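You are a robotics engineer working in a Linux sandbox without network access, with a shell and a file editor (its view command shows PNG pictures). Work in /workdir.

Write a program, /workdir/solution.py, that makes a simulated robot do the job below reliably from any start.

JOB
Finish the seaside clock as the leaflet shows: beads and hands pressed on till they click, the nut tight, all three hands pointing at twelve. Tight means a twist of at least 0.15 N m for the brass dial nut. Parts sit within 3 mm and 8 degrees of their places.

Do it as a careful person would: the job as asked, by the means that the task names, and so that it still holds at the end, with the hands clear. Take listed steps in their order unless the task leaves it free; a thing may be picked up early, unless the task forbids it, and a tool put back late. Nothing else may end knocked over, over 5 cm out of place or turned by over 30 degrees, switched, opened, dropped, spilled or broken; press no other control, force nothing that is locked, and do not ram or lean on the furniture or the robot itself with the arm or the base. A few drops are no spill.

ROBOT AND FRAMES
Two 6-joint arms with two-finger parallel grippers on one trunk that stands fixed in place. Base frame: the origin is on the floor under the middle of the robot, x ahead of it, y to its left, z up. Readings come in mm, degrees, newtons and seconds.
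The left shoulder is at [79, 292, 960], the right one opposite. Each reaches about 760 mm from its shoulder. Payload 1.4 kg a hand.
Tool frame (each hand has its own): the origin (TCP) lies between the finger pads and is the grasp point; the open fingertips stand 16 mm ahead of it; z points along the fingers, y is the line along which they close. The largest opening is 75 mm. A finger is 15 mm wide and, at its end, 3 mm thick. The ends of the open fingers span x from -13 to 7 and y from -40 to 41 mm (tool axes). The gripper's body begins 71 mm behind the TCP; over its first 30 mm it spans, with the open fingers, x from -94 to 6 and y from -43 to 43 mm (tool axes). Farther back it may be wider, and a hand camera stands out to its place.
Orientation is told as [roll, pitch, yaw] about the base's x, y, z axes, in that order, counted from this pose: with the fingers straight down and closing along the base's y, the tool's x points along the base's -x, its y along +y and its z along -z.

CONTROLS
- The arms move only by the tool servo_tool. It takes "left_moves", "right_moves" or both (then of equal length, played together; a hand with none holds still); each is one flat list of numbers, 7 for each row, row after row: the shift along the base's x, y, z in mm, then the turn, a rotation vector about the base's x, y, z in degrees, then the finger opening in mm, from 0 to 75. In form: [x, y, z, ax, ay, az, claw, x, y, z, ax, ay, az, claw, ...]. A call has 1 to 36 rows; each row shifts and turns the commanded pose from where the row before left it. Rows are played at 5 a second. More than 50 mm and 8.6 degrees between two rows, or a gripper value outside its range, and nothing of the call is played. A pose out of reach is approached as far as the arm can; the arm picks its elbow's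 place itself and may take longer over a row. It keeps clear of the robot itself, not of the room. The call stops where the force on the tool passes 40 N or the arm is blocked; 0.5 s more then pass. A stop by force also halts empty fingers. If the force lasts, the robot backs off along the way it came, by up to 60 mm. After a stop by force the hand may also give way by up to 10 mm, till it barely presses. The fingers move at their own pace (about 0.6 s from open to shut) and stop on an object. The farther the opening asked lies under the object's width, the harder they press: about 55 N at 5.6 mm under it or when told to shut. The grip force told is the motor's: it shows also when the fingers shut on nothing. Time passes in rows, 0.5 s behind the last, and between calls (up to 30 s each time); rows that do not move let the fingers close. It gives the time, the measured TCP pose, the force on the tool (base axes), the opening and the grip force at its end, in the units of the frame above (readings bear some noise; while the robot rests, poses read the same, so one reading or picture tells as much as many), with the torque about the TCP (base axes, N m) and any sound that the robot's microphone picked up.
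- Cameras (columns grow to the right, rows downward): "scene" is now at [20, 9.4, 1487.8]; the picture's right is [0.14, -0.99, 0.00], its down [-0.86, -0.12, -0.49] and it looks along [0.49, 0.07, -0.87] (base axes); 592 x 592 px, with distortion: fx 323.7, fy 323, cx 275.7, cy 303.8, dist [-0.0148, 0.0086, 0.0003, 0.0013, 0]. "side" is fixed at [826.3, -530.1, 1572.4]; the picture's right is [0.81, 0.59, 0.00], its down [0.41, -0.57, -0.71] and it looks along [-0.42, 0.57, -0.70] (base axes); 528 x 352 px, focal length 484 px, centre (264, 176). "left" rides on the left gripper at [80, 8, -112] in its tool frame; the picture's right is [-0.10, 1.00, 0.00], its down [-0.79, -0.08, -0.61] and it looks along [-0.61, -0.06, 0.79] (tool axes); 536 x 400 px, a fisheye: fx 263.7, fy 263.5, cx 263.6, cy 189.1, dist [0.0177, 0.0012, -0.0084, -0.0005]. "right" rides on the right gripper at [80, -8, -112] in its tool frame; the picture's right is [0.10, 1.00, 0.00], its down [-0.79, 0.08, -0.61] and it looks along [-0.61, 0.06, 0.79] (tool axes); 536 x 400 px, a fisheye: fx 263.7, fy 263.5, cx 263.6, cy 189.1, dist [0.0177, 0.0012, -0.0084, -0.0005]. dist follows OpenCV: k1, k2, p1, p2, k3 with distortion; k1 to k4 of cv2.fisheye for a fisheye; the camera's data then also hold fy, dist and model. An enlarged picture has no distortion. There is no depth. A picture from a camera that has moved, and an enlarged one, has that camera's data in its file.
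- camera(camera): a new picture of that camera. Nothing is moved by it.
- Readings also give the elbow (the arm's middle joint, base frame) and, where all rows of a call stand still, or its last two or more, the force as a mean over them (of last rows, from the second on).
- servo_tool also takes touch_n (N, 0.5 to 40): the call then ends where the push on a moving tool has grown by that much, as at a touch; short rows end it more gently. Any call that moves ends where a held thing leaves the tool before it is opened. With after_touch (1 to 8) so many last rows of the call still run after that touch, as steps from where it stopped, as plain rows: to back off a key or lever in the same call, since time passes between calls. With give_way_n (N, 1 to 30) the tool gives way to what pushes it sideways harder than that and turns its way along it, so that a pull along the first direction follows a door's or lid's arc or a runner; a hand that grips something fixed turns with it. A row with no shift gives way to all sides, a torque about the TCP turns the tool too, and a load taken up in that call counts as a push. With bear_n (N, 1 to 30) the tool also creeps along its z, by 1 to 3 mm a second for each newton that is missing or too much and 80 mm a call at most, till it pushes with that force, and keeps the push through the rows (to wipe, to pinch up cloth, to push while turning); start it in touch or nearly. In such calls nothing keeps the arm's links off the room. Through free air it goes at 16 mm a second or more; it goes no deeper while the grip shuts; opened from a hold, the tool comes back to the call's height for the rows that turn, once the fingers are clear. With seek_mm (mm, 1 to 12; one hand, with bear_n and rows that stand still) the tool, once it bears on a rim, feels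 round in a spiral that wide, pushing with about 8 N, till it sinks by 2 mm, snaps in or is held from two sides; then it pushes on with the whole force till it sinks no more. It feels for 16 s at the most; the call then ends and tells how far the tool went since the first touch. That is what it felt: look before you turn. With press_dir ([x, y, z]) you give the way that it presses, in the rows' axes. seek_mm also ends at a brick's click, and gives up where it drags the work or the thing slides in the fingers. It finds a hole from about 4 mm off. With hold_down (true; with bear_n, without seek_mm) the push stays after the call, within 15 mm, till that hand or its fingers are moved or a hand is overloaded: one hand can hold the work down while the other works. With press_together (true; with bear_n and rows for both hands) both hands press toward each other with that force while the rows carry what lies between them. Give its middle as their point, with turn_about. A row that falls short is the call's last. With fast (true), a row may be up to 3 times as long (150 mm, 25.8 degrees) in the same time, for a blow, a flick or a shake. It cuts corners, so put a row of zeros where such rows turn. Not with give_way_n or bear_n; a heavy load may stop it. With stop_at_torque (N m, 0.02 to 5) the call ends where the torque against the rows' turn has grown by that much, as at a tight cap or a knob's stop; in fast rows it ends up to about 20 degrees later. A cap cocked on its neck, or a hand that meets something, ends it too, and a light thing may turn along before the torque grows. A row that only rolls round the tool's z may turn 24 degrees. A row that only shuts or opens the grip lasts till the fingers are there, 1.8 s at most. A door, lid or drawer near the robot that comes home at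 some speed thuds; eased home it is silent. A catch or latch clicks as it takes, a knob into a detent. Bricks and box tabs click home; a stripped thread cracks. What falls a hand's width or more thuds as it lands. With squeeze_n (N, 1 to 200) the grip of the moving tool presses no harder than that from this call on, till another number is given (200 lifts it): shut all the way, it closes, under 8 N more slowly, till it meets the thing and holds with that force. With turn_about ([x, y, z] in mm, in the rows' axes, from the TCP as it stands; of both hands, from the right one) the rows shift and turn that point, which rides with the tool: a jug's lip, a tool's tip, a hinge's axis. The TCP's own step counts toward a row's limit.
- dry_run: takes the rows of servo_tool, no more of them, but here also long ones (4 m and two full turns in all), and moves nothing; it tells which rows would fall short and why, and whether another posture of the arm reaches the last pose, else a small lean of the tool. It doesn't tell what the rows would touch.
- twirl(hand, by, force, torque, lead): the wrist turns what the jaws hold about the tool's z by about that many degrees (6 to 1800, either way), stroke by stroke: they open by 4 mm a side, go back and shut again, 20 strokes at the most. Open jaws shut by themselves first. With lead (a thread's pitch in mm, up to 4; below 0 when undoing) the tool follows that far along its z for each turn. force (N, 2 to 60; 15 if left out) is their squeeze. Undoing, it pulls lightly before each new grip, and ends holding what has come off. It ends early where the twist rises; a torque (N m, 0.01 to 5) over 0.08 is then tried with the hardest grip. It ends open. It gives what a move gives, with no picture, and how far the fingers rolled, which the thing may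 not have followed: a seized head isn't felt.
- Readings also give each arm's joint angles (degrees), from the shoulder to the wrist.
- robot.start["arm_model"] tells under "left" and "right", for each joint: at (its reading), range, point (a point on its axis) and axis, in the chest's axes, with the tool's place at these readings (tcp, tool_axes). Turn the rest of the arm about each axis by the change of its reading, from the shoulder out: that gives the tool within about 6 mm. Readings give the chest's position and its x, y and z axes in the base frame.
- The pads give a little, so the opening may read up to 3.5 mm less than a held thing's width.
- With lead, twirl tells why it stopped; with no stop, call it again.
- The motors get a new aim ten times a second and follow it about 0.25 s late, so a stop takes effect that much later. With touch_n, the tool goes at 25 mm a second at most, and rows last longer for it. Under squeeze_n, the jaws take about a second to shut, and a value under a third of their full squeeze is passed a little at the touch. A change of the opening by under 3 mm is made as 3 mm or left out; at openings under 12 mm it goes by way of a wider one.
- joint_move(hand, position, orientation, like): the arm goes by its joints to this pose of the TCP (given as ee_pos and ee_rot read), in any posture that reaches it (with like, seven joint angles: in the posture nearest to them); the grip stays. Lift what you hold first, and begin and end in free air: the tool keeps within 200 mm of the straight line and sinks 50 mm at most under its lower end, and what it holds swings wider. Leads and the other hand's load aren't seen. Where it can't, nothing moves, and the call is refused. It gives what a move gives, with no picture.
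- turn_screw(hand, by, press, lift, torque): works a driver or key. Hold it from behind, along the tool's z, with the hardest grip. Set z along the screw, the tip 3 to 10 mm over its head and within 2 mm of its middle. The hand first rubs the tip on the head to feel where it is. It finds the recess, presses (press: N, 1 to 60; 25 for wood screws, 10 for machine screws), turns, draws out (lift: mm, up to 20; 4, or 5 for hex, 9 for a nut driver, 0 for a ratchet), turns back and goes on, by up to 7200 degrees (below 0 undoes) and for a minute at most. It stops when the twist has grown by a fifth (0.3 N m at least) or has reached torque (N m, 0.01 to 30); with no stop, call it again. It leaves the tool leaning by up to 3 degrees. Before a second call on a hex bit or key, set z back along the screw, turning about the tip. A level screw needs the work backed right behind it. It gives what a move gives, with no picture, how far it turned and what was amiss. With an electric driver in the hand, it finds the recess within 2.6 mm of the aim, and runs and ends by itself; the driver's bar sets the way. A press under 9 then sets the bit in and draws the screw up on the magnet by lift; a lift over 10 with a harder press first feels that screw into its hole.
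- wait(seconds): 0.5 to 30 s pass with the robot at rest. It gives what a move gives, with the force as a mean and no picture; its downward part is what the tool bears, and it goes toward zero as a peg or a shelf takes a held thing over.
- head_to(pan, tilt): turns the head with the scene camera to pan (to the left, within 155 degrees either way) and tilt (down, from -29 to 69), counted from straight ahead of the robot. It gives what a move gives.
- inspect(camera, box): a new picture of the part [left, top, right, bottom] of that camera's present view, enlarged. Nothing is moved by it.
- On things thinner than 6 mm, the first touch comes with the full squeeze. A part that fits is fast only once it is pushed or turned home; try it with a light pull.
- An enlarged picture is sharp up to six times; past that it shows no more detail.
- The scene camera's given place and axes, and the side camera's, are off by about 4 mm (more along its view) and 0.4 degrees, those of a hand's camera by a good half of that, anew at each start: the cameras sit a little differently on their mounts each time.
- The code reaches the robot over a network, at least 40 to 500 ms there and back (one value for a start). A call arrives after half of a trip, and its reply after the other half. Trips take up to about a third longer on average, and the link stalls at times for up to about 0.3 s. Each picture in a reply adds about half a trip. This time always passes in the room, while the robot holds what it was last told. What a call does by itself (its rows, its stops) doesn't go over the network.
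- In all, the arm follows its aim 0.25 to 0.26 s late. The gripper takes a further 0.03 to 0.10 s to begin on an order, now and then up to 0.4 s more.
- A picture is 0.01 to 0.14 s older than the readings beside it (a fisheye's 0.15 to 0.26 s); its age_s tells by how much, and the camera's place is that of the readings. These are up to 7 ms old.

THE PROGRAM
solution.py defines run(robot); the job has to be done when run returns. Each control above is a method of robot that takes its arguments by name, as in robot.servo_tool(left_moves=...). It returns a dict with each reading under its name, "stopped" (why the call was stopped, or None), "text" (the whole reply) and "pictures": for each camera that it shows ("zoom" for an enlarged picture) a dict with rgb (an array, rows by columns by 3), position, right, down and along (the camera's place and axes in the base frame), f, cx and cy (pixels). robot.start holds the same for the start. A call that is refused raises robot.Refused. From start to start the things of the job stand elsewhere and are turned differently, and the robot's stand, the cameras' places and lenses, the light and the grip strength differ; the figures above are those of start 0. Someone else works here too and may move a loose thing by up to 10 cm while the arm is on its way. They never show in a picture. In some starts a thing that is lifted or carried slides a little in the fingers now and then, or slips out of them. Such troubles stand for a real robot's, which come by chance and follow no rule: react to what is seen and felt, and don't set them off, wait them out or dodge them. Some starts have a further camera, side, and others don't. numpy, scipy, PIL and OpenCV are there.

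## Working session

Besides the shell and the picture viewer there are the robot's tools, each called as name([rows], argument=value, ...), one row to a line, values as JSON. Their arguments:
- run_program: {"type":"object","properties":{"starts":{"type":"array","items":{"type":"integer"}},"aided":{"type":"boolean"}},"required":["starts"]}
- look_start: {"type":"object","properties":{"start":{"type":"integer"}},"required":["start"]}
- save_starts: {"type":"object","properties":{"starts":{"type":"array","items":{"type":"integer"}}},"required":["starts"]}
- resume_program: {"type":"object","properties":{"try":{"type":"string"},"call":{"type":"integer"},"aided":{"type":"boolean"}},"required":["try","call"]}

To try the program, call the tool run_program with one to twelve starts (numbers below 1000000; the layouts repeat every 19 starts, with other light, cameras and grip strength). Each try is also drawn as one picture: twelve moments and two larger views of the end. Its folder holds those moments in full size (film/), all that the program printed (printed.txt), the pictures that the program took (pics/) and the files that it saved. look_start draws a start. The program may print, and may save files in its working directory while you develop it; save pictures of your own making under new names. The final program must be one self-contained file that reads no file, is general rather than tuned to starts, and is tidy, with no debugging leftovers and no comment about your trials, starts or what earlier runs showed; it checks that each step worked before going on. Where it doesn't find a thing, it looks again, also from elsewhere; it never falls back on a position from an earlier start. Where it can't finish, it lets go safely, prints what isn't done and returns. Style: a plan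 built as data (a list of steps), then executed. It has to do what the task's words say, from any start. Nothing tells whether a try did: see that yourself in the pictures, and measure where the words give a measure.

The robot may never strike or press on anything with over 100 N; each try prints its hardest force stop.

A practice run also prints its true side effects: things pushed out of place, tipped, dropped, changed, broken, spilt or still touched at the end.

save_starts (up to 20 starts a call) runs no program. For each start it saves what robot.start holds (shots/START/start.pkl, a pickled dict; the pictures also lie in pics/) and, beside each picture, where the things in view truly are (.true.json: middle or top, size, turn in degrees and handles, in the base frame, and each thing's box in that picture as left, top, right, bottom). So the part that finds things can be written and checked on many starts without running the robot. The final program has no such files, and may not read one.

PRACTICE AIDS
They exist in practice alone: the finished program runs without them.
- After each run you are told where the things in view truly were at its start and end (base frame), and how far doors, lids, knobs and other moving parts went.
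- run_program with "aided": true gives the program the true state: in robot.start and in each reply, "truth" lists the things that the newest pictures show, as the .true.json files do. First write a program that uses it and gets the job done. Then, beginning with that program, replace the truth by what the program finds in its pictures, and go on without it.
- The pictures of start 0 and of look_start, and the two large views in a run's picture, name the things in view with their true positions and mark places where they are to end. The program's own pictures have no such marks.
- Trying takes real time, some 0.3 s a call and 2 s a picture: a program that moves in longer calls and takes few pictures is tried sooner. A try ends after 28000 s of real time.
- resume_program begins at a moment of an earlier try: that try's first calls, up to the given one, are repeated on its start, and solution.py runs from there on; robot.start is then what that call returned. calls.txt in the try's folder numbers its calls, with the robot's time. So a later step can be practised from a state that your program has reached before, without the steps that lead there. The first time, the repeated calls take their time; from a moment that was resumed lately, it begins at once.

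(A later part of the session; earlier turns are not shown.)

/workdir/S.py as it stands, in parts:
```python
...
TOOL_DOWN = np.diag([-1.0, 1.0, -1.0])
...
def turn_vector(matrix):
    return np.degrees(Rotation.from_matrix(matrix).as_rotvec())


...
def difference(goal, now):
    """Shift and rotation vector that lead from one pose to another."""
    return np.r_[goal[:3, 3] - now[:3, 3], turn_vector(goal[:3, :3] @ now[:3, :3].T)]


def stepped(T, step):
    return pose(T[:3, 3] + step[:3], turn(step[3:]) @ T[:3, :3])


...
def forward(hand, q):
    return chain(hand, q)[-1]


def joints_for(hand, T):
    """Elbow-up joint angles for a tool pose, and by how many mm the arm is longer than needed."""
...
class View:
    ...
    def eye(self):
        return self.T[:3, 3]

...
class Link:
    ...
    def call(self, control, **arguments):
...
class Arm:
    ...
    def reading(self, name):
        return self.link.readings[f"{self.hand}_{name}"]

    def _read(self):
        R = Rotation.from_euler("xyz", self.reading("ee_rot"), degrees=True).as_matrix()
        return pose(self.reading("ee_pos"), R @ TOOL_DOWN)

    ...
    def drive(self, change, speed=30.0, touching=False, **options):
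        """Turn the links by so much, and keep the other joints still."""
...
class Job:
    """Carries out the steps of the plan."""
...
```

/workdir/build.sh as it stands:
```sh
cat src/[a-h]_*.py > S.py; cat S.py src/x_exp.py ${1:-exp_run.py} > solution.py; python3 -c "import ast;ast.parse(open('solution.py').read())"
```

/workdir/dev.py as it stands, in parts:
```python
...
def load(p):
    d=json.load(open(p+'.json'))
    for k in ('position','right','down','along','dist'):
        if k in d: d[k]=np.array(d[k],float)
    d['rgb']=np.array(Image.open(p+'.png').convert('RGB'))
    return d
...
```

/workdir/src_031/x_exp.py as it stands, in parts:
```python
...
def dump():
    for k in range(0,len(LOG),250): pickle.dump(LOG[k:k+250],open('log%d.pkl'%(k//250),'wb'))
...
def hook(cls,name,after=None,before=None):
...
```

run_program(starts=[157])

```text
start 157: the program ran to its end; ended at 109 s after 102 calls; force stops 0; side effects: none; picture: runs/034_start157/film.png
truly, at the start (base frame, mm): white dial collar middle [451.0, 222.0, 761.0], turned -90.0 degrees; red flower bead middle [488.0, -369.0, 757.0], turned -2.0 degrees; pink flower bead middle [366.0, -223.0, 746.0], turned 100.0 degrees; white flower bead middle [619.0, -250.0, 757.0], turned -5.0 degrees; yellow flower bead middle [464.0, -436.0, 746.0], turned 108.0 degrees; white flower bead middle [504.0, -247.0, 757.0], turned -90.0 degrees; pink flower bead middle [527.0, -341.0, 757.0], turned 167.0 degrees; yellow flower bead middle [547.0, -180.0, 757.0], turned 35.0 degrees; pink flower bead middle [491.0, -327.0, 757.0], turned 26.0 degrees; white flower bead middle [419.0, -352.0, 757.0], turned -123.0 degrees; yellow flower bead middle [439.0, -247.0, 757.0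], turned -90.0 degrees; white flower bead middle [598.0, -420.0, 746.0], turned 96.0 degrees; pink flower bead middle [508.0, -211.0, 757.0], turned 11.0 degrees; brass dial nut middle [388.0, 51.0, 755.0], turned 173.0 degrees; hour hand middle [565.0, 246.0, 762.0], turned -90.0 degrees; minute hand middle [575.0, 181.0, 762.0], turned -90.0 degrees
truly, at the end (base frame, mm): white dial collar middle [451.0, 222.0, 761.0], turned -90.0 degrees; red flower bead middle [488.0, -369.0, 757.0], turned -2.0 degrees; pink flower bead middle [366.0, -223.0, 746.0], turned 100.0 degrees; white flower bead middle [619.0, -250.0, 757.0], turned -5.0 degrees; yellow flower bead middle [464.0, -436.0, 746.0], turned 108.0 degrees; white flower bead middle [504.0, -247.0, 757.0], turned -90.0 degrees; pink flower bead middle [527.0, -341.0, 757.0], turned 167.0 degrees; yellow flower bead middle [547.0, -180.0, 757.0], turned 35.0 degrees; pink flower bead middle [491.0, -327.0, 757.0], turned 26.0 degrees; white flower bead middle [419.0, -352.0, 757.0], turned -123.0 degrees; yellow flower bead middle [439.0, -247.0, 757.0], turned -90.0 degrees; white flower bead middle [598.0, -420.0, 746.0], turned 96.0 degrees; pink flower bead middle [508.0, -211.0, 757.0], turned 11.0 degrees; brass dial nut middle [388.0, 51.0, 755.0], turned 173.0 degrees; hour hand middle [565.0, 246.0, 762.0], turned -90.0 degrees; minute hand middle [575.0, 181.0, 762.0], turned -90.0 degrees
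```

```bash
cd /workdir && cat > t45.py <<'E'
import pickle,numpy as np,sys
from S import *
np.set_printoptions(suppress=True,linewidth=200,precision=2,floatmode='fixed',sign=' ')
R=pickle.load(open('runs/034_start157/noise.pkl','rb'))
pq=pc=None
for r in R:
    q,sp=joints_for('right',r[1]); c=joints_for('right',r[3])[0]
    if pq is not None and r[0] in map(int,sys.argv[1:]): print(r[0],'%.0f'%q[2],'dc',c-pc,'dq',q-pq,'c-q',c-q)
    pq,pc=q,c
E
python3 t45.py 0 10
```

```text
0 60 dc [ 0.56 -0.68  0.26  0.20 -0.25  1.00] dq [ 0.22  0.01 -0.01 -0.03  0.10  0.93] c-q [ 0.30 -0.51 -0.10  0.66 -0.04  0.26]
0 60 dc [-0.17  0.01 -0.01 -0.03  0.10  0.97] dq [-0.01 -0.05  0.09  0.06 -0.08  0.92] c-q [ 0.14 -0.46 -0.20  0.57  0.14  0.31]
0 60 dc [-0.01 -0.05  0.08  0.07 -0.08  0.97] dq [-0.02  0.01 -0.05  0.31  0.04  1.00] c-q [ 0.14 -0.52 -0.07  0.33  0.02  0.28]
0 60 dc [-0.01  0.01 -0.05  0.31  0.04  1.00] dq [ 0.06 -0.05  0.03  0.33 -0.14  0.85] c-q [ 0.07 -0.45 -0.16  0.32  0.19  0.43]
0 60 dc [ 0.06 -0.05  0.02  0.33 -0.14  0.94] dq [-0.01  0.08 -0.21  0.58  0.08  0.93] c-q [ 0.13 -0.58  0.08  0.07 -0.03  0.44]
0 60 dc [-0.01  0.08 -0.22  0.58  0.08  0.97] dq [ 0.03 -0.12  0.22  0.38 -0.04  1.22] c-q [ 0.10 -0.38 -0.35  0.28  0.10  0.20]
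0 60 dc [ 0.03 -0.12  0.21  0.38 -0.04  1.09] dq [-0.01  0.12 -0.21  0.58  0.07  0.88] c-q [ 0.13 -0.62  0.06  0.09 -0.01  0.40]
0 60 dc [-0.01  0.12 -0.21  0.58  0.07  0.95] dq [-0.02 -0.07  0.02  0.51  0.01  0.80] c-q [ 0.15 -0.42 -0.16  0.16  0.04  0.55]
10 60 dc [-0.02 -0.07  0.02  0.51  0.01  0.14] dq [-0.02 -0.00  0.36  0.29 -0.04  0.24] c-q [ 0.15 -0.49 -0.51  0.37  0.09  0.44]
10 60 dc [-1.83 -0.00 -0.68 -0.32 -0.03 -0.23] dq [-1.20 -0.08 -0.56  0.03 -0.05  0.09] c-q [-0.48 -0.41 -0.63  0.03  0.11  0.13]
10 60 dc [ 0.72 -0.08 -0.38  0.37 -0.05  0.47] dq [ 0.29 -0.23  0.20 -0.43  0.00  0.08] c-q [-0.05 -0.25 -1.21  0.82  0.06  0.52]
10 60 dc [-0.11 -0.26  1.36 -0.43 -1.02 -0.27] dq [-0.02  0.11 -0.24  0.41 -0.78 -0.00] c-q [-0.15 -0.62  0.40 -0.02 -0.19  0.25]
10 60 dc [ 1.34  0.11 -0.77  0.41  0.00  0.66] dq [ 0.87  0.01 -0.16  0.23  0.08  0.67] c-q [ 0.33 -0.52 -0.21  0.15 -0.27  0.23]
10 60 dc [-1.11 -0.02  1.42 -0.26  0.28 -0.15] dq [-0.65 -0.01  0.25  0.20  0.03  0.02] c-q [-0.13 -0.53  0.96 -0.30 -0.01  0.06]
10 60 dc [ 0.52 -0.00 -0.81  0.38  0.03  0.02] dq [ 0.26 -0.07  0.09 -0.05 -0.11  0.05] c-q [ 0.13 -0.47  0.06  0.13  0.12  0.02]
10 60 dc [-1.29 -0.07  0.09 -0.05 -0.81  0.06] dq [-0.98  0.07 -0.12  0.04 -0.54 -0.11] c-q [-0.18 -0.61  0.27  0.04 -0.14  0.20]
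10 60 dc [ 0.82  0.07 -0.12  0.04  0.82 -0.12] dq [ 0.31  0.01  0.35 -0.07  0.46  0.28] c-q [ 0.33 -0.55 -0.20  0.14  0.21 -0.20]
10 60 dc [-0.28  0.01  0.35  0.18 -0.54  0.28] dq [-0.20 -0.04  0.35 -0.01  0.01  0.08] c-q [ 0.25 -0.51 -0.19  0.34 -0.34  0.01]
10 61 dc [ 0.77 -0.04  0.35 -0.21  0.31  0.07] dq [ 0.83 -0.04  0.79 -0.44 -0.06 -0.09] c-q [ 0.20 -0.50 -0.63  0.57  0.03  0.17]
10 61 dc [-0.58 -0.05  0.80 -0.63 -0.06 -0.09] dq [-0.32  0.05 -0.04  0.18  0.03  0.21] c-q [-0.06 -0.60  0.21 -0.25 -0.05 -0.12]
10 61 dc [ 0.84  0.06 -0.75  0.30  0.02 -0.64] dq [ 0.52 -0.04  0.11 -0.16 -0.06 -0.67] c-q [ 0.26 -0.50 -0.65  0.22  0.03 -0.10]
10 61 dc [-0.56 -0.04  0.07 -0.16 -0.06  0.23] dq [-0.28  0.05 -0.56  0.36  0.05  0.24] c-q [-0.02 -0.60 -0.02 -0.31 -0.08 -0.11]
10 61 dc [ 0.12  0.05  0.28  0.36  0.06  1.05] dq [ 0.09 -0.08  0.31 -0.14 -0.07  0.62] c-q [ 0.01 -0.47 -0.05  0.20  0.05  0.33]
10 61 dc [ 0.09 -0.07 -0.80 -0.14 -0.08 -0.83] dq [-0.03 -0.17  0.22 -0.59 -0.04 -0.54] c-q [ 0.13 -0.37 -1.07  0.65  0.01  0.04]
10 61 dc [-1.15 -0.18  0.84 -1.00 -0.04  0.13] dq [-0.90  0.02 -0.02 -0.08 -0.01  0.32] c-q [-0.11 -0.57 -0.21 -0.27 -0.01 -0.15]
10 62 dc [ 1.17  0.02 -0.03  0.29 -0.01  0.32] dq [ 0.69 -0.03  0.43 -0.54  0.04 -0.09] c-q [ 0.37 -0.52 -0.66  0.56 -0.06  0.26]
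10 62 dc [-0.64 -0.03  0.45 -1.33  0.03 -0.09] dq [-0.26 -0.04  0.14 -0.81 -0.05  0.11] c-q [-0.02 -0.51 -0.36  0.04  0.03  0.06]
10 61 dc [ 0.15 -0.01 -0.97  0.07 -0.05  0.12] dq [ 0.09  0.04 -0.49  0.04  0.01  0.03] c-q [ 0.05 -0.57 -0.83  0.08 -0.03  0.14]
10 61 dc [-1.00  0.02  0.55  0.03  0.01  0.03] dq [-0.86 -0.00 -0.01  0.16  0.06  0.29] c-q [-0.10 -0.55 -0.27 -0.05 -0.08 -0.12]
10 61 dc [ 0.58  0.02 -1.08  0.17  0.05 -0.41] dq [ 0.27  0.00 -0.75 -0.23  0.02 -0.38] c-q [ 0.21 -0.53 -0.61  0.35 -0.05 -0.15]
10 61 dc [-0.13 -0.00  0.41 -0.24  0.02  0.25] dq [-0.08 -0.12  0.18 -0.17 -0.06 -0.06] c-q [ 0.16 -0.41 -0.37  0.28  0.03  0.16]
10 60 dc [-0.45 -0.12  0.19 -1.13  1.13  0.51] dq [-0.15  0.14 -0.28 -0.33  0.83  0.70] c-q [-0.14 -0.67  0.09 -0.52  0.32 -0.04]
10 61 dc [ 0.52  0.14 -0.29  0.48 -1.50 -0.05] dq [ 0.28 -0.10  0.28 -0.46 -1.15 -0.14] c-q [ 0.11 -0.43 -0.47  0.42 -0.03  0.06]
```

```bash
cd /workdir && python3 t45.py 11 12 | cut -c3-
```

```text
 99 dc [ 0.02  0.06 -0.11  0.55 -0.04  0.19] dq [-0.04 -0.01 -0.01  0.02  0.00  0.04] c-q [-0.11  0.47 -0.17  0.20  0.21  0.57]
 98 dc [-0.04 -0.02 -1.15 -0.42  0.35 -0.96] dq [-0.15  0.09 -1.25 -0.10  0.35 -0.36] c-q [-0.00  0.36 -0.06 -0.12  0.22 -0.03]
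 98 dc [-0.15  0.09 -0.31 -0.10 -0.65  0.30] dq [-0.02  0.08 -0.23  0.02 -0.28  0.02] c-q [-0.13  0.38 -0.13 -0.24 -0.15  0.26]
 98 dc [-0.42  0.08  0.42  1.01  0.23  0.02] dq [-0.07  0.02  0.05  0.53 -0.08 -0.02] c-q [-0.47  0.44  0.24  0.24  0.15  0.31]
 98 dc [ 0.54  0.03  0.88 -1.56  1.45 -0.01] dq [ 0.20  0.02  0.68 -0.89  0.94  0.10] c-q [-0.13  0.45  0.44 -0.42  0.67  0.20]
 99 dc [-0.13  0.02 -0.35  1.17 -0.91  0.09] dq [-0.10 -0.05  0.11  0.33 -0.15  0.10] c-q [-0.17  0.52 -0.02  0.42 -0.09  0.19]
 98 dc [-0.10 -0.05  0.10 -0.45  0.33  0.10] dq [ 0.13  0.04 -0.02 -0.02 -0.01 -0.13] c-q [-0.39  0.43  0.11 -0.02  0.25  0.41]
 98 dc [ 0.50  0.03 -0.80 -0.95  0.01 -0.95] dq [ 0.13  0.05 -0.17 -0.67  0.07 -0.54] c-q [-0.02  0.41 -0.52 -0.29  0.19  0.00]
 98 dc [-0.52  0.05  0.53  0.32  0.06  0.26] dq [-0.16 -0.02  0.16 -0.14 -0.00 -0.04] c-q [-0.38  0.48 -0.15  0.16  0.25  0.31]
 99 dc [ 1.20 -0.02  0.73 -0.15 -0.00 -0.04] dq [ 0.74  0.05  0.08  0.10  0.18  0.06] c-q [ 0.08  0.42  0.50 -0.08  0.07  0.21]
 100 dc [-0.65  0.05  0.83  1.09  0.17  0.06] dq [-0.26  0.05  1.10  0.76 -0.03 -0.03] c-q [-0.31  0.43  0.24  0.25  0.27  0.30]
 100 dc [ 0.15  0.05  0.43 -0.31 -0.03 -0.03] dq [ 0.25  0.04  0.84 -0.29 -0.07 -0.14] c-q [-0.40  0.43 -0.17  0.22  0.32  0.42]
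 101 dc [-0.11  0.04  0.97 -0.97 -0.07 -0.14] dq [-0.21 -0.02  0.56 -0.64  0.01  0.11] c-q [-0.31  0.50  0.25 -0.11  0.23  0.16]
 102 dc [-0.68 -0.02  0.62 -0.18  0.01  0.11] dq [-0.43  0.02  0.56 -0.18  0.05  0.03] c-q [-0.55  0.46  0.30 -0.11  0.19  0.23]
 102 dc [ 0.02  0.02 -0.54  0.23 -0.79  0.03] dq [-0.24  0.03 -0.04  0.06 -0.41  0.04] c-q [-0.29  0.45 -0.20  0.06 -0.19  0.22]
 102 dc [-0.72  0.03 -0.04  0.06  0.33 -0.58] dq [-0.77  0.12  0.05  0.04  0.07 -0.23] c-q [-0.25  0.35 -0.28  0.08  0.07 -0.13]
 102 dc [ 0.51  0.13  0.05  0.04  0.07  0.30] dq [ 0.23  0.02 -0.06 -0.16  0.02  0.07] c-q [ 0.04  0.46 -0.18  0.28  0.11  0.10]
 101 dc [ 0.45  0.02 -0.05  0.85  0.46  0.07] dq [ 0.54  0.29 -0.08  0.81  0.08 -0.04] c-q [-0.05  0.19 -0.16  0.33  0.49  0.21]
 101 dc [-0.79  0.28 -1.14 -0.25 -0.29 -1.34] dq [-0.58  0.09 -0.55 -0.13  0.06 -0.82] c-q [-0.25  0.39 -0.75  0.21  0.14 -0.31]
 101 dc [-0.35  0.09  0.49 -0.13  0.06  0.33] dq [-0.29 -0.00  0.04 -0.25 -0.08 -0.01] c-q [-0.30  0.48 -0.30  0.32  0.28  0.03]
 101 dc [ 0.92 -0.00  0.04 -0.24 -0.08  1.10] dq [ 0.64  0.04  0.08 -0.13  0.01  0.76] c-q [-0.03  0.44 -0.34  0.21  0.19  0.37]
 101 dc [ 0.07  0.04  0.09  0.36  0.59 -1.36] dq [ 0.13 -0.03  0.05  0.21  0.27 -0.93] c-q [-0.08  0.51 -0.30  0.36  0.51 -0.06]
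 101 dc [-0.45 -0.03  0.05 -0.28 -0.28  0.18] dq [-0.23 -0.04  0.03 -0.10 -0.09 -0.07] c-q [-0.31  0.52 -0.29  0.18  0.33  0.20]
 101 dc [ 0.12 -0.04  0.04 -0.10  1.02 -0.07] dq [ 0.12  0.02  0.03 -0.08  0.71 -0.02] c-q [-0.31  0.45 -0.28  0.16  0.64  0.15]
 101 dc [ 0.12  0.02  0.02 -0.88  0.20 -0.02] dq [-0.04  0.05 -0.02 -0.50  0.35  0.04] c-q [-0.15  0.43 -0.24 -0.22  0.49  0.09]
 57 dc [-0.46 -0.12  1.20 -0.03 -0.11 -1.00] dq [-0.12 -0.28  2.02 -0.29 -0.08 -0.78] c-q [-0.53 -0.60 -0.34 -0.00  0.28 -0.01]
 58 dc [ 0.19 -0.25  1.23  0.17 -0.09  0.16] dq [ 0.04 -0.32  1.27 -0.11 -0.04  0.01] c-q [-0.38 -0.53 -0.38  0.27  0.23  0.15]
 59 dc [ 0.04 -0.32  1.08 -0.38  0.86 -0.58] dq [-0.07 -0.24  0.62  0.06  0.69 -0.34] c-q [-0.27 -0.61  0.08 -0.17  0.40 -0.08]
 59 dc [ 0.20 -0.24  1.33  0.66 -0.25  0.20] dq [ 0.12  0.15  0.44  0.78 -0.04 -0.00] c-q [-0.19 -1.01  0.97 -0.29  0.19  0.12]
 60 dc [-0.82  0.16 -0.35 -0.09 -0.04 -0.00] dq [-0.54 -0.13  0.34 -0.31  0.01  0.05] c-q [-0.46 -0.71  0.28 -0.07  0.15  0.06]
 60 dc [ 0.47 -0.13 -0.50 -0.31  0.00 -0.52] dq [ 0.17 -0.06  0.12 -0.21  0.09 -0.39] c-q [-0.16 -0.78 -0.34 -0.18  0.07 -0.07]
 60 dc [ 0.91 -0.08  0.67 -0.22  0.43  0.16] dq [ 0.69 -0.14  0.45 -0.49  0.30 -0.04] c-q [ 0.06 -0.72 -0.12  0.10  0.20  0.13]
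 60 dc [ 0.12 -0.12 -0.60 -0.49  0.18 -0.04] dq [ 0.06 -0.13 -0.25 -0.40  0.22  0.05] c-q [ 0.12 -0.71 -0.47  0.01  0.16  0.04]
 60 dc [-0.55 -0.13  0.57 -0.41 -0.67 -0.33] dq [-0.21  0.01 -0.16  0.02 -0.41 -0.25] c-q [-0.21 -0.86  0.26 -0.42 -0.11 -0.04]
 60 dc [-1.70  0.01  0.35  0.03  0.14  0.15] dq [-1.49 -0.06  0.09 -0.21 -0.12 -0.04] c-q [-0.43 -0.79  0.53 -0.18  0.15  0.15]
 60 dc [ 0.56 -0.05 -0.43 -0.21  0.51  0.76] dq [ 0.22 -0.00  0.04 -0.38  0.30  0.57] c-q [-0.08 -0.83  0.06 -0.01  0.36  0.34]
 59 dc [-0.13  0.01  0.03 -1.26 -0.23 -0.19] dq [-0.04  0.14 -0.40 -0.77 -0.11  0.04] c-q [-0.17 -0.97  0.49 -0.49  0.24  0.12]
 60 dc [-0.04  0.14 -0.39  1.13 -0.12  0.04] dq [-0.06 -0.20  0.37  0.26 -0.06 -0.05] c-q [-0.15 -0.63 -0.28  0.38  0.19  0.21]
 61 dc [ 0.63 -0.22  1.66 -2.00  1.28  0.90] dq [ 0.68 -0.12  0.95 -1.44  0.60  0.85] c-q [-0.20 -0.73  0.43 -0.18  0.87  0.26]
 62 dc [ 0.15 -0.15  1.36  0.12 -0.22 -0.51] dq [ 0.24  0.05  1.26  0.55  0.04 -0.34] c-q [-0.29 -0.93  0.54 -0.62  0.61  0.09]
 62 dc [-0.43  0.04  0.35  0.57 -0.14  1.80] dq [-0.31 -0.07  0.47 -0.03  0.08  1.55] c-q [-0.41 -0.82  0.42 -0.02  0.38  0.34]
 62 dc [ 0.07 -0.03 -1.21 -0.68  0.09 -0.16] dq [ 0.02 -0.10 -0.34 -0.29  0.01 -0.03] c-q [-0.35 -0.75 -0.45 -0.41  0.46  0.21]
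 62 dc [ 0.01 -0.10 -0.43  0.97  0.01 -0.03] dq [ 0.03 -0.17 -0.33  0.39  0.03  0.07] c-q [-0.36 -0.68 -0.55  0.17  0.44  0.11]
 63 dc [ 0.85 -0.23  1.98 -0.28  0.03  0.08] dq [ 0.43 -0.07  0.76  0.12  0.07 -0.02] c-q [ 0.06 -0.83  0.66 -0.23  0.39  0.21]
 62 dc [-0.54 -0.03 -1.44  0.13  0.07 -0.25] dq [-0.22 -0.02 -0.64  0.32  0.12 -0.07] c-q [-0.26 -0.84 -0.13 -0.43  0.35  0.03]
 62 dc [-0.73 -0.03  0.27  0.88  0.12  0.14] dq [-0.50 -0.17  0.14  0.14 -0.01  0.05] c-q [-0.49 -0.70  0.00  0.31  0.48  0.12]
 62 dc [-0.45 -0.16  0.13 -0.35 -0.01  0.05] dq [-0.35 -0.07  0.10  0.38 -0.02  0.04] c-q [-0.59 -0.80  0.03 -0.42  0.49  0.14]
 62 dc [ 0.49 -0.08  0.12  0.38 -0.77  0.05] dq [ 0.19  0.10 -0.26  0.24 -0.42  0.07] c-q [-0.29 -0.98  0.40 -0.29  0.13  0.12]
 62 dc [-0.44  0.11 -0.27  0.25  0.24  0.07] dq [-0.24 -0.09  0.03 -0.06  0.11  0.05] c-q [-0.49 -0.77  0.10  0.02  0.27  0.13]
 62 dc [-0.27 -0.09  0.02 -0.05  0.11  0.44] dq [-0.24 -0.06  0.15 -0.09  0.03  0.03] c-q [-0.53 -0.80 -0.03  0.06  0.35  0.54]
```

```bash
cd /workdir && cat > exp_noise.py <<'E'
def _run(robot):
    j=Job(robot); J[0]=j; arm=j.arms[1]; R=[]; C=[arm._read()]; tag=[-1]
    def rec(r,b,link,c,**k):
        for row in np.reshape(k['right_moves'],(-1,7)): C[0]=stepped(C[0],row[:6])
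        R.append((tag[0],arm._read(),arm.reading('joint angles'),C[0],arm.q+arm.lead,r['stopped']))
    hook(Link,'call',rec)
    arm.drive(np.array([-5,35,60,50,25,52],float)-arm.links)
    for k,step in enumerate(([0,0,0,0,.1,0],[.25,0,0,0,0,0],[0,0,0,0,0,.1],[0,.3,0,0,0,0])):
        tag[0]=k
        for n in range(26):
            j.link.call('servo_tool',right_moves=[float(x)*(25 if n==0 else 1) for x in step]+[75]+[0,0,0,0,0,0,75])
    pickle.dump(R,open('noise.pkl','wb'))
E
cat exp_run.py exp_noise.py > exp2.py; sh build.sh exp2.py && echo ok
```

```text
ok
```

run_program(starts=[157])

```text
start 157: the program ran to its end; ended at 106 s after 105 calls; force stops 0; side effects: none; picture: runs/035_start157/film.png
truly, at the start (base frame, mm): white dial collar middle [451.0, 222.0, 761.0], turned -90.0 degrees; red flower bead middle [488.0, -369.0, 757.0], turned -2.0 degrees; pink flower bead middle [366.0, -223.0, 746.0], turned 100.0 degrees; white flower bead middle [619.0, -250.0, 757.0], turned -5.0 degrees; yellow flower bead middle [464.0, -436.0, 746.0], turned 108.0 degrees; white flower bead middle [504.0, -247.0, 757.0], turned -90.0 degrees; pink flower bead middle [527.0, -341.0, 757.0], turned 167.0 degrees; yellow flower bead middle [547.0, -180.0, 757.0], turned 35.0 degrees; pink flower bead middle [491.0, -327.0, 757.0], turned 26.0 degrees; white flower bead middle [419.0, -352.0, 757.0], turned -123.0 degrees; yellow flower bead middle [439.0, -247.0, 757.0], turned -90.0 degrees; white flower bead middle [598.0, -420.0, 746.0], turned 96.0 degrees; pink flower bead middle [508.0, -211.0, 757.0], turned 11.0 degrees; brass dial nut middle [388.0, 51.0, 755.0], turned 173.0 degrees; hour hand middle [565.0, 246.0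, 762.0], turned -90.0 degrees; minute hand middle [575.0, 181.0, 762.0], turned -90.0 degrees
truly, at the end (base frame, mm): white dial collar middle [451.0, 222.0, 761.0], turned -90.0 degrees; red flower bead middle [488.0, -369.0, 757.0], turned -2.0 degrees; pink flower bead middle [366.0, -223.0, 746.0], turned 100.0 degrees; white flower bead middle [619.0, -250.0, 757.0], turned -5.0 degrees; yellow flower bead middle [464.0, -436.0, 746.0], turned 108.0 degrees; white flower bead middle [504.0, -247.0, 757.0], turned -90.0 degrees; pink flower bead middle [527.0, -341.0, 757.0], turned 167.0 degrees; yellow flower bead middle [547.0, -180.0, 757.0], turned 35.0 degrees; pink flower bead middle [491.0, -327.0, 757.0], turned 26.0 degrees; white flower bead middle [419.0, -352.0, 757.0], turned -123.0 degrees; yellow flower bead middle [439.0, -247.0, 757.0], turned -90.0 degrees; white flower bead middle [598.0, -420.0, 746.0], turned 96.0 degrees; pink flower bead middle [508.0, -211.0, 757.0], turned 11.0 degrees; brass dial nut middle [388.0, 51.0, 755.0], turned 173.0 degrees; hour hand middle [565.0, 246.0, 762.0], turned -90.0 degrees; minute hand middle [575.0, 181.0, 762.0], turned -90.0 degrees
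```

```bash
cd /workdir && cat > t45.py <<'E'
import pickle,numpy as np,sys
from S import *
np.set_printoptions(suppress=True,linewidth=200,precision=2,floatmode='fixed',sign=' ')
R=pickle.load(open('runs/035_start157/noise.pkl','rb'))
pq=pc=None
for r in R:
    q,sp=joints_for('right',r[1]); c=joints_for('right',r[3])[0]
    if pq is not None and r[0] in map(int,sys.argv[1:]): print(r[0],'dq',(q-pq)[:5],'c-q',(c-q)[:5],'d',difference(r[3],r[1]))
    pq,pc=q,c
E
python3 t45.py 0 1
```

```text
0 dq [-0.03  2.73 -5.76  4.88  0.03] c-q [ 0.05  0.78 -1.41  1.37  0.12] d [-0.46  0.78 -0.84  0.11  0.69  0.20]
0 dq [ 0.03  0.03 -0.07  0.07  0.04] c-q [ 0.01  0.89 -1.61  1.54  0.08] d [-0.46  0.38 -0.94  0.11  0.79  0.10]
0 dq [ 0.04 -0.05 -0.12  0.20 -0.01] c-q [-0.02  1.09 -1.77  1.57  0.08] d [ 0.04 -0.02 -1.74  0.07  0.82  0.14]
0 dq [ 0.00  0.82 -2.00  1.67  0.04] c-q [-0.02  0.41 -0.05  0.14  0.03] d [-0.06 -0.12 -3.64  0.04  0.48  0.03]
0 dq [ 0.00  0.00  0.00  0.00  0.00] c-q [-0.02  0.56 -0.34  0.38  0.02] d [-0.06 -0.12 -3.64  0.04  0.58  0.03]
0 dq [ 0.00  0.00  0.00  0.00  0.00] c-q [-0.01  0.70 -0.62  0.62  0.01] d [-0.06 -0.12 -3.64  0.04  0.68  0.03]
0 dq [ 0.00  0.00  0.00  0.00  0.00] c-q [-0.01  0.84 -0.91  0.87  0.00] d [-0.06 -0.12 -3.64  0.04  0.78  0.03]
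0 dq [ 0.01 -0.04 -0.02  0.06 -0.01] c-q [-0.02  1.03 -1.18  1.05 -0.00] d [ 0.14 -0.22 -4.04  0.04  0.88  0.03]
0 dq [ 0.01  0.52 -1.02  0.94 -0.01] c-q [-0.03  0.66 -0.45  0.36  0.00] d [ 0.44 -0.32 -3.84  0.01  0.53  0.03]
0 dq [ 0.11 -0.10  0.22 -0.16 -0.06] c-q [-0.13  0.91 -0.96  0.76  0.05] d [ 0.54 -1.22 -3.64  0.01  0.63  0.03]
0 dq [ 0.00  0.00  0.00  0.00  0.00] c-q [-0.13  1.06 -1.26  1.01  0.04] d [ 0.54 -1.22 -3.64  0.01  0.73  0.03]
0 dq [-0.03  0.22 -0.55  0.35  0.02] c-q [-0.09  0.99 -1.00  0.91  0.01] d [ 0.14 -0.92 -4.44  0.01  0.83  0.03]
0 dq [-0.10  0.97 -1.74  1.26  0.01] c-q [ 0.01  0.17  0.43 -0.10 -0.00] d [-0.56  0.08 -3.94 -0.06  0.42  0.17]
0 dq [ 0.00  0.00  0.00  0.00  0.00] c-q [ 0.02  0.32  0.13  0.15 -0.01] d [-0.56  0.08 -3.94 -0.06  0.52  0.17]
0 dq [-0.00  0.05 -0.11  0.10  0.05] c-q [ 0.02  0.43 -0.07  0.29 -0.07] d [-0.56 -0.02 -4.04 -0.06  0.62  0.07]
0 dq [ 0.00  0.00  0.00  0.00  0.00] c-q [ 0.02  0.59 -0.37  0.55 -0.08] d [-0.56 -0.02 -4.04 -0.06  0.72  0.07]
0 dq [-0.05  0.07 -0.01  0.12 -0.03] c-q [ 0.07  0.68 -0.68  0.68 -0.06] d [-0.16  0.48 -3.24 -0.05  0.63  0.15]
0 dq [ 0.03 -0.07  0.17 -0.11 -0.02] c-q [ 0.04  0.90 -1.16  1.05 -0.05] d [-0.06  0.18 -3.04 -0.05  0.73  0.15]
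0 dq [ 0.07 -0.05  0.12 -0.07  0.02] c-q [-0.03  1.11 -1.60  1.37 -0.08] d [ 0.04 -0.52 -2.84 -0.06  0.83  0.05]
0 dq [-0.07  0.31 -0.88  1.00 -0.02] c-q [ 0.05  0.96 -1.04  0.63 -0.07] d [ 1.24  0.08 -3.54 -0.09  0.49  0.15]
0 dq [ 0.02  0.17 -0.26  0.09 -0.01] c-q [ 0.03  0.95 -1.10  0.80 -0.07] d [ 0.74 -0.02 -3.44 -0.09  0.59  0.15]
0 dq [ 0.00  0.00  0.00  0.00  0.00] c-q [ 0.04  1.12 -1.42  1.06 -0.08] d [ 0.74 -0.02 -3.44 -0.09  0.69  0.15]
0 dq [ 0.00  0.00  0.00  0.00  0.00] c-q [ 0.04  1.28 -1.75  1.32 -0.09] d [ 0.74 -0.02 -3.44 -0.09  0.79  0.15]
0 dq [ 0.00  0.00  0.00  0.00  0.00] c-q [ 0.04  1.45 -2.08  1.59 -0.10] d [ 0.74 -0.02 -3.44 -0.09  0.89  0.15]
0 dq [ 0.04  0.70 -1.19  0.92 -0.02] c-q [ 0.01  0.92 -1.23  0.93 -0.09] d [ 0.54 -0.32 -2.64 -0.13  0.54  0.15]
0 dq [-0.01  0.03 -0.09  0.07  0.01] c-q [ 0.02  1.07 -1.47  1.13 -0.10] d [ 0.54 -0.22 -2.84 -0.13  0.64  0.15]
1 dq [ 0.02  2.47 -4.23  1.80  0.04] c-q [ 0.07  1.21 -1.83  1.28 -0.18] d [ 0.69  0.08 -2.54 -0.13  0.64  0.05]
1 dq [ 0.02  0.36 -0.85  0.39 -0.07] c-q [ 0.06  0.96 -1.18  0.97 -0.11] d [ 0.04  0.18 -3.54 -0.09  0.71  0.11]
1 dq [ 0.00  0.00  0.00  0.00  0.00] c-q [ 0.06  1.08 -1.38  1.06 -0.11] d [ 0.29  0.18 -3.54 -0.09  0.71  0.11]
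1 dq [-0.04  0.55 -1.05  0.52  0.02] c-q [ 0.10  0.64 -0.53  0.63 -0.13] d [-0.56  0.58 -3.84 -0.09  0.71  0.11]
1 dq [ 0.00  0.00  0.00  0.00  0.00] c-q [ 0.10  0.75 -0.73  0.72 -0.13] d [-0.31  0.58 -3.84 -0.09  0.71  0.11]
1 dq [ 0.00  0.00  0.00  0.00  0.00] c-q [ 0.10  0.87 -0.94  0.81 -0.13] d [-0.06  0.58 -3.84 -0.09  0.71  0.11]
1 dq [ 0.00  0.00  0.00  0.00  0.00] c-q [ 0.11  0.98 -1.15  0.90 -0.13] d [ 0.19  0.58 -3.84 -0.09  0.71  0.11]
1 dq [ 0.00  0.00  0.00  0.00  0.00] c-q [ 0.11  1.10 -1.36  0.99 -0.13] d [ 0.44  0.58 -3.84 -0.09  0.71  0.11]
1 dq [ 0.02  0.49 -0.95  0.45 -0.01] c-q [ 0.09  0.72 -0.62  0.64 -0.12] d [-0.31  0.48 -4.14 -0.09  0.71  0.11]
1 dq [ 0.07 -0.08  0.22 -0.12  0.02] c-q [ 0.02  0.92 -1.05  0.85 -0.14] d [ 0.04 -0.22 -3.84 -0.09  0.71  0.01]
1 dq [ 0.00  0.02 -0.05  0.04  0.00] c-q [ 0.03  1.03 -1.21  0.91 -0.14] d [ 0.29 -0.22 -3.94 -0.09  0.71  0.01]
1 dq [ 0.00  0.00  0.00  0.00  0.00] c-q [ 0.03  1.15 -1.43  1.01 -0.14] d [ 0.54 -0.22 -3.94 -0.09  0.71  0.01]
1 dq [ 0.00  0.00  0.00  0.00  0.00] c-q [ 0.03  1.27 -1.65  1.10 -0.14] d [ 0.79 -0.22 -3.94 -0.09  0.71  0.01]
1 dq [ 0.05 -0.03  0.05 -0.04 -0.02] c-q [-0.01  1.42 -1.92  1.24 -0.12] d [ 1.04 -0.62 -3.94 -0.09  0.71  0.01]
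1 dq [ 0.00  0.00  0.00  0.00  0.00] c-q [-0.01  1.54 -2.14  1.34 -0.12] d [ 1.29 -0.62 -3.94 -0.09  0.71  0.01]
1 dq [-0.03  0.41 -0.75  0.36  0.01] c-q [ 0.02  1.26 -1.61  1.08 -0.14] d [ 0.74 -0.32 -4.04 -0.09  0.71  0.01]
1 dq [ 0.00  0.00  0.00  0.00  0.00] c-q [ 0.02  1.38 -1.84  1.18 -0.14] d [ 0.99 -0.32 -4.04 -0.09  0.71  0.01]
1 dq [ 0.00  0.00  0.00  0.00  0.00] c-q [ 0.02  1.51 -2.07  1.29 -0.14] d [ 1.24 -0.32 -4.04 -0.09  0.71  0.01]
1 dq [-0.05  0.63 -1.46  0.70  0.04] c-q [ 0.08  1.01 -0.84  0.69 -0.18] d [ 0.19  0.18 -5.64 -0.13  0.83  0.07]
1 dq [ 0.08  0.04  0.11 -0.03 -0.06] c-q [ 0.00  1.10 -1.19  0.83 -0.13] d [ 0.54 -0.42 -4.64 -0.09  0.71  0.01]
1 dq [-0.07  0.04 -0.05  0.17  0.11] c-q [ 0.07  1.19 -1.37  0.76 -0.24] d [ 1.29 -0.12 -4.34 -0.17  0.57 -0.01]
1 dq [ 0.00  0.00  0.00  0.00  0.00] c-q [ 0.08  1.32 -1.61  0.87 -0.24] d [ 1.54 -0.12 -4.34 -0.17  0.57 -0.01]
1 dq [ 0.06  0.12 -0.16 -0.07 -0.09] c-q [ 0.02  1.33 -1.70  1.05 -0.15] d [ 1.09 -0.42 -4.24 -0.13  0.64  0.05]
1 dq [ 0.00  0.00  0.00  0.00  0.00] c-q [ 0.02  1.47 -1.94  1.16 -0.15] d [ 1.34 -0.42 -4.24 -0.13  0.64  0.05]
1 dq [ 0.01  0.07 -0.15  0.12  0.05] c-q [ 0.01  1.54 -2.04  1.15 -0.19] d [ 1.59 -0.62 -4.34 -0.13  0.64 -0.05]
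1 dq [ 0.00  0.00  0.00  0.00  0.00] c-q [ 0.01  1.67 -2.28  1.26 -0.20] d [ 1.84 -0.62 -4.34 -0.13  0.64 -0.05]
```

```bash
cd /workdir && cat > t45.py <<'E'
import pickle,numpy as np,sys
from S import *
np.set_printoptions(suppress=True,linewidth=200,precision=2,floatmode='fixed',sign=' ')
R=pickle.load(open('runs/035_start157/noise.pkl','rb'))
eul=lambda T:Rotation.from_matrix(T[:3,:3]@TOOL_DOWN).as_euler('xyz',degrees=True)
f=lambda v,n=1:' '.join('%.*f'%(n,x) for x in v)
for k in map(int,sys.argv[1:]):
  last=None
  for r in R:
    if r[0]!=k: continue
    s=f(r[1][:3,3])+' | '+f(eul(r[1]))+' | '+f(np.delete(r[2],2))
    print(k,'%.2f'%[eul(r[3])[1],r[3][0,3],eul(r[3])[2],r[3][1,3]][k], s if s!=last else '='); last=s
E
python3 t45.py 0 1 2 3
```

```text
0 -37.55 599.8 -311.8 999.8 | -15.7 -37.8 59.8 | -5.3 38.2 54.5 54.3 65.1 -52.3
0 -37.50 599.8 -311.4 999.9 | -15.7 -37.8 59.9 | -5.3 38.2 54.5 54.3 65.1 -52.3
0 -37.45 599.3 -311.0 1000.7 | -15.6 -37.8 59.8 | -5.3 38.2 54.3 54.6 65.1 -52.3
0 -37.40 599.4 -310.9 1002.6 | -15.1 -37.6 59.6 | -5.3 38.9 52.7 56.0 65.1 -52.3
0 -37.34 =
0 -37.29 =
0 -37.24 =
0 -37.19 599.2 -310.8 1003.0 | -15.1 -37.6 59.6 | -5.2 38.9 52.6 56.1 65.1 -52.3
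0 -37.14 598.9 -310.7 1002.8 | -14.6 -37.4 59.3 | -5.2 39.4 51.6 57.0 65.1 -52.3
0 -37.09 598.8 -309.8 1002.6 | -14.6 -37.4 59.3 | -5.2 39.4 51.6 57.0 65.1 -52.3
0 -37.04 =
0 -36.98 599.2 -310.1 1003.4 | -14.6 -37.4 59.3 | -5.2 39.6 51.0 57.4 65.1 -52.3
0 -36.93 599.9 -311.1 1002.9 | -14.0 -37.2 58.8 | -5.3 40.6 49.3 58.7 65.0 -52.3
0 -36.88 =
0 -36.83 599.9 -311.0 1003.0 | -14.0 -37.2 58.9 | -5.3 40.6 49.3 58.7 65.0 -52.3
0 -36.78 =
0 -36.72 599.5 -311.5 1002.2 | -13.8 -37.1 58.7 | -5.3 40.6 49.4 58.7 65.0 -52.3
0 -36.67 599.4 -311.2 1002.0 | -13.8 -37.1 58.7 | -5.3 40.6 49.4 58.7 65.0 -52.3
0 -36.62 599.3 -310.5 1001.8 | -13.8 -37.1 58.8 | -5.2 40.6 49.4 58.7 65.1 -52.3
0 -36.57 598.1 -311.1 1002.5 | -13.3 -36.9 58.4 | -5.3 40.8 48.7 59.7 65.0 -52.3
0 -36.51 598.6 -311.0 1002.4 | -13.3 -36.9 58.4 | -5.3 40.9 48.5 59.7 65.0 -52.3
0 -36.46 =
0 -36.41 =
0 -36.35 =
0 -36.30 598.8 -310.7 1001.6 | -12.8 -36.7 58.1 | -5.3 41.8 47.0 60.8 65.1 -52.2
0 -36.25 598.8 -310.8 1001.8 | -12.8 -36.7 58.1 | -5.3 41.8 47.0 60.8 65.0 -52.3
1 605.59 604.9 -311.1 1001.5 | -12.8 -36.7 58.2 | -5.2 44.1 43.2 62.3 65.0 -52.3
1 605.84 605.8 -311.2 1002.5 | -12.9 -36.7 58.2 | -5.2 44.5 42.2 62.8 65.0 -52.3
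1 606.09 =
1 606.34 606.9 -311.6 1002.8 | -12.9 -36.7 58.2 | -5.2 45.0 41.2 63.3 65.0 -52.3
1 606.59 =
1 606.84 =
1 607.09 =
1 607.34 =
1 607.59 607.9 -311.5 1003.1 | -12.9 -36.7 58.2 | -5.2 45.5 40.3 63.7 65.0 -52.3
1 607.84 607.8 -310.8 1002.8 | -12.9 -36.7 58.3 | -5.2 45.5 40.3 63.7 65.0 -52.2
1 608.09 607.8 -310.8 1002.9 | -12.9 -36.7 58.3 | -5.2 45.5 40.3 63.7 65.0 -52.2
1 608.34 =
1 608.59 =
1 608.84 607.8 -310.4 1002.9 | -12.9 -36.7 58.3 | -5.1 45.5 40.3 63.7 65.1 -52.2
1 609.09 =
1 609.34 608.6 -310.7 1003.0 | -12.9 -36.7 58.3 | -5.2 45.9 39.5 64.1 65.0 -52.2
1 609.59 =
1 609.84 =
1 610.09 609.9 -311.2 1004.6 | -13.0 -36.8 58.3 | -5.2 46.6 37.9 64.9 65.0 -52.2
1 610.34 609.8 -310.6 1003.6 | -12.9 -36.7 58.3 | -5.1 46.6 38.0 64.9 65.1 -52.2
1 610.59 609.3 -310.9 1003.3 | -12.7 -36.7 58.2 | -5.2 46.6 38.1 65.0 65.0 -52.2
1 610.84 =
1 611.09 610.0 -310.6 1003.2 | -12.8 -36.7 58.2 | -5.1 46.8 37.9 64.9 65.0 -52.2
1 611.34 =
1 611.59 610.0 -310.4 1003.3 | -12.8 -36.7 58.3 | -5.1 46.8 37.8 65.0 65.1 -52.2
1 611.84 =
2 60.40 610.7 -310.4 1003.3 | -13.0 -36.5 60.6 | -5.3 48.6 34.3 67.7 64.1 -54.7
2 60.50 610.7 -310.4 1003.4 | -13.0 -36.5 60.6 | -5.3 48.6 34.3 67.7 64.1 -54.7
2 60.60 =
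2 60.70 610.7 -310.6 1004.1 | -13.2 -36.4 60.9 | -5.3 48.8 33.8 68.0 64.1 -55.0
2 60.80 610.7 -310.6 1004.0 | -13.1 -36.4 60.9 | -5.3 48.8 33.8 68.0 64.1 -55.0
2 60.90 =
2 61.00 =
2 61.10 610.5 -310.6 1003.8 | -13.3 -36.3 61.2 | -5.3 48.8 33.8 68.1 64.1 -55.3
2 61.20 =
2 61.30 610.5 -310.7 1003.9 | -13.3 -36.3 61.2 | -5.3 48.8 33.8 68.1 64.1 -55.3
2 61.40 610.1 -309.4 1000.0 | -12.4 -36.3 61.6 | -5.3 50.0 32.3 69.4 63.4 -56.0
2 61.50 609.9 -309.5 999.7 | -12.3 -36.3 61.5 | -5.4 50.0 32.4 69.4 63.4 -56.0
2 61.60 =
2 61.70 =
2 61.80 610.0 -309.0 999.6 | -12.5 -36.2 62.1 | -5.3 50.0 32.4 69.4 63.3 -56.4
2 61.90 611.1 -310.4 1003.0 | -13.0 -36.4 62.2 | -5.4 50.3 31.2 70.0 63.3 -56.5
2 62.00 =
2 62.10 =
2 62.20 =
2 62.30 611.3 -310.2 1003.2 | -13.2 -36.3 62.6 | -5.4 50.3 31.1 70.0 63.3 -56.7
2 62.40 =
2 62.50 610.6 -310.5 1002.9 | -13.0 -36.2 62.6 | -5.4 50.3 31.1 70.2 63.3 -56.8
2 62.60 =
2 62.70 610.5 -309.9 1002.9 | -13.0 -36.1 62.8 | -5.4 50.6 30.5 70.7 63.3 -57.1
2 62.80 610.2 -309.4 1003.1 | -12.9 -36.4 63.1 | -5.5 50.6 30.5 70.8 62.9 -57.3
2 62.90 =
3 -303.52 610.2 -305.7 1002.5 | -12.7 -36.5 63.1 | -5.1 50.6 30.5 70.7 62.9 -57.0
3 -303.22 610.4 -305.1 1002.4 | -12.7 -36.5 63.1 | -5.0 50.6 30.6 70.6 62.9 -57.0
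3 -302.92 =
3 -302.62 610.8 -303.9 1000.6 | -12.5 -36.4 63.0 | -4.9 50.6 31.0 70.3 62.9 -56.9
3 -302.32 611.1 -303.9 1000.7 | -12.6 -36.5 63.1 | -4.9 50.7 30.9 70.3 62.9 -56.9
3 -302.02 =
3 -301.72 610.9 -302.8 1000.5 | -12.5 -36.5 63.1 | -4.8 50.7 30.9 70.3 62.9 -56.8
3 -301.42 =
3 -301.12 =
3 -300.82 611.1 -301.8 1000.5 | -12.5 -36.5 63.0 | -4.7 50.7 30.9 70.2 62.9 -56.6
3 -300.52 =
3 -300.22 611.0 -300.2 1000.3 | -12.4 -36.6 63.0 | -4.5 50.7 30.9 70.2 62.9 -56.5
3 -299.92 =
3 -299.62 =
3 -299.32 610.7 -300.4 998.1 | -12.0 -36.5 62.8 | -4.5 50.7 31.3 70.1 62.9 -56.5
3 -299.02 =
3 -298.72 610.5 -299.5 998.3 | -12.0 -36.5 62.8 | -4.5 50.7 31.3 70.1 62.9 -56.4
3 -298.42 =
3 -298.12 610.7 -298.9 998.0 | -11.9 -36.5 62.7 | -4.4 50.7 31.4 70.0 62.9 -56.4
3 -297.82 610.6 -298.3 997.8 | -11.9 -36.5 62.7 | -4.3 50.7 31.4 70.0 62.9 -56.3
3 -297.52 610.6 -297.9 997.7 | -11.8 -36.5 62.7 | -4.3 50.7 31.4 70.0 62.9 -56.2
3 -297.22 610.6 -297.9 997.7 | -11.9 -36.5 62.7 | -4.3 50.7 31.4 70.0 62.9 -56.2
3 -296.92 610.5 -297.4 997.8 | -11.8 -36.5 62.7 | -4.2 50.7 31.4 70.0 62.9 -56.2
3 -296.62 =
3 -296.32 609.6 -296.4 993.5 | -11.2 -36.3 62.4 | -4.2 50.5 32.6 69.5 62.9 -56.1
3 -296.02 609.8 -296.7 992.9 | -11.2 -36.3 62.4 | -4.2 50.5 32.9 69.3 62.9 -56.1
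```

```bash
cd /workdir && cat > t46.py <<'E'
import pickle,numpy as np,sys
from S import *
R=pickle.load(open('runs/035_start157/noise.pkl','rb'))
f=lambda v,n=1:' '.join('%6.*f'%(n,x) for x in v)
for k in map(int,sys.argv[1:]):
  last=None
  for r in R:
    if r[0]!=k: continue
    M=r[1][:3,:3]; C=r[3][:3,:3]
    if last is None or np.linalg.norm(turn_vector(M@last.T))>0.17:
        print(k,'step',f(turn_vector(M@last.T),2) if last is not None else ' '*20,'z',f(100*M[:,2]),'y',f(100*M[:,1]),'| cmd z',f(100*C[:,2]),'y',f(100*C[:,1])); last=M
E
python3 t46.py 0 2
```

```text
0 step                      z   53.1   37.4  -76.1 y  -74.9   62.8  -21.4 | cmd z   52.0   37.7  -76.6 y  -75.3   62.5  -20.4
0 step   0.07   0.51   0.17 z   52.3   37.6  -76.5 y  -75.2   62.6  -20.6 | cmd z   51.6   37.7  -76.9 y  -75.4   62.5  -20.0
0 step   0.03   0.44   0.00 z   51.7   37.7  -76.9 y  -75.4   62.6  -20.0 | cmd z   50.9   37.7  -77.3 y  -75.6   62.5  -19.3
0 step   0.07   0.51  -0.14 z   51.1   37.6  -77.3 y  -75.4   62.8  -19.3 | cmd z   50.4   37.7  -77.7 y  -75.7   62.5  -18.8
0 step  -0.00   0.19   0.02 z   50.8   37.7  -77.5 y  -75.5   62.7  -19.0 | cmd z   49.9   37.7  -78.0 y  -75.9   62.5  -18.2
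0 step   0.04   0.45   0.00 z   50.2   37.7  -77.8 y  -75.7   62.8  -18.4 | cmd z   49.5   37.7  -78.3 y  -76.0   62.5  -17.9
0 step   0.04   0.45  -0.00 z   49.6   37.8  -78.2 y  -75.8   62.8  -17.8 | cmd z   48.8   37.7  -78.7 y  -76.1   62.5  -17.2
2 step                      z   48.0   39.5  -78.3 y  -78.3   59.5  -18.1 | cmd z   46.9   39.8  -78.8 y  -78.8   59.2  -17.1
2 step  -0.17  -0.09   0.18 z   48.1   39.4  -78.4 y  -78.5   59.2  -18.4 | cmd z   46.7   40.0  -78.8 y  -79.1   58.7  -17.1
2 step  -0.13  -0.02   0.24 z   47.9   39.4  -78.4 y  -78.7   58.8  -18.5 | cmd z   46.4   40.4  -78.8 y  -79.5   58.2  -17.1
2 step   0.35   0.64   0.93 z   46.4   40.6  -78.7 y  -79.9   57.6  -17.3 | cmd z   46.2   40.6  -78.8 y  -79.8   57.8  -17.1
2 step  -0.13  -0.02   0.44 z   46.1   40.8  -78.8 y  -80.3   57.0  -17.5 | cmd z   45.9   40.9  -78.8 y  -80.2   57.2  -17.1
2 step  -0.01  -0.45  -0.20 z   46.9   40.7  -78.4 y  -80.0   57.3  -18.1 | cmd z   45.9   41.0  -78.8 y  -80.3   57.1  -17.1
2 step  -0.16  -0.10   0.28 z   46.8   40.7  -78.5 y  -80.2   56.8  -18.4 | cmd z   45.6   41.3  -78.8 y  -80.7   56.5  -17.1
2 step  -0.01   0.19   0.12 z   46.5   40.7  -78.6 y  -80.4   56.6  -18.2 | cmd z   45.4   41.5  -78.8 y  -80.9   56.2  -17.1
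2 step  -0.09   0.05   0.20 z   46.2   40.8  -78.7 y  -80.6   56.3  -18.2 | cmd z   45.3   41.7  -78.8 y  -81.1   55.9  -17.1
2 step   0.30  -0.06   0.36 z   46.1   41.5  -78.5 y  -80.9   55.9  -18.0 | cmd z   45.2   41.7  -78.8 y  -81.2   55.8  -17.1
```

```bash
cd /workdir && cat > exp_noise.py <<'E'
def _run(robot):
    j=Job(robot); J[0]=j; arm=j.arms[1]; R=[]; C=[arm._read()]; tag=[-1]
    def rec(r,b,link,c,**k):
        for row in np.reshape(k['right_moves'],(-1,7)): C[0]=stepped(C[0],row[:6])
        R.append((tag[0],arm._read(),arm.reading('joint angles'),C[0],arm.q+arm.lead,r['stopped']))
    hook(Link,'call',rec)
    base=np.array([-5,35,60,50,25,52],float)
    arm.drive(base-arm.links); rng=np.random.default_rng(1)
    def go(qs):
        rows=[]; T=C[0]
        for q in qs:
            G=forward('right',q); rows+=[float(x) for x in difference(G,T)]+[75]; T=G
        j.link.call('servo_tool',right_moves=rows)
    w=np.eye(6)[5]*1.5; p=base
    for k in range(3):
        tag[0]=k
        for n in range(40):
            q=p+rng.uniform(1.0,1.6,6)*[.7,1.6,1.3,1,.8,.8]*np.sign(base-p+rng.normal(0,2,6))
            go([[q,q],[q+w,q-w,q+w,q,q],[q,q,q,q,q]][k]); p=q
    pickle.dump(R,open('noise.pkl','wb'))
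E
cat exp_run.py exp_noise.py > exp2.py; sh build.sh exp2.py && echo ok
```

```text
ok
```

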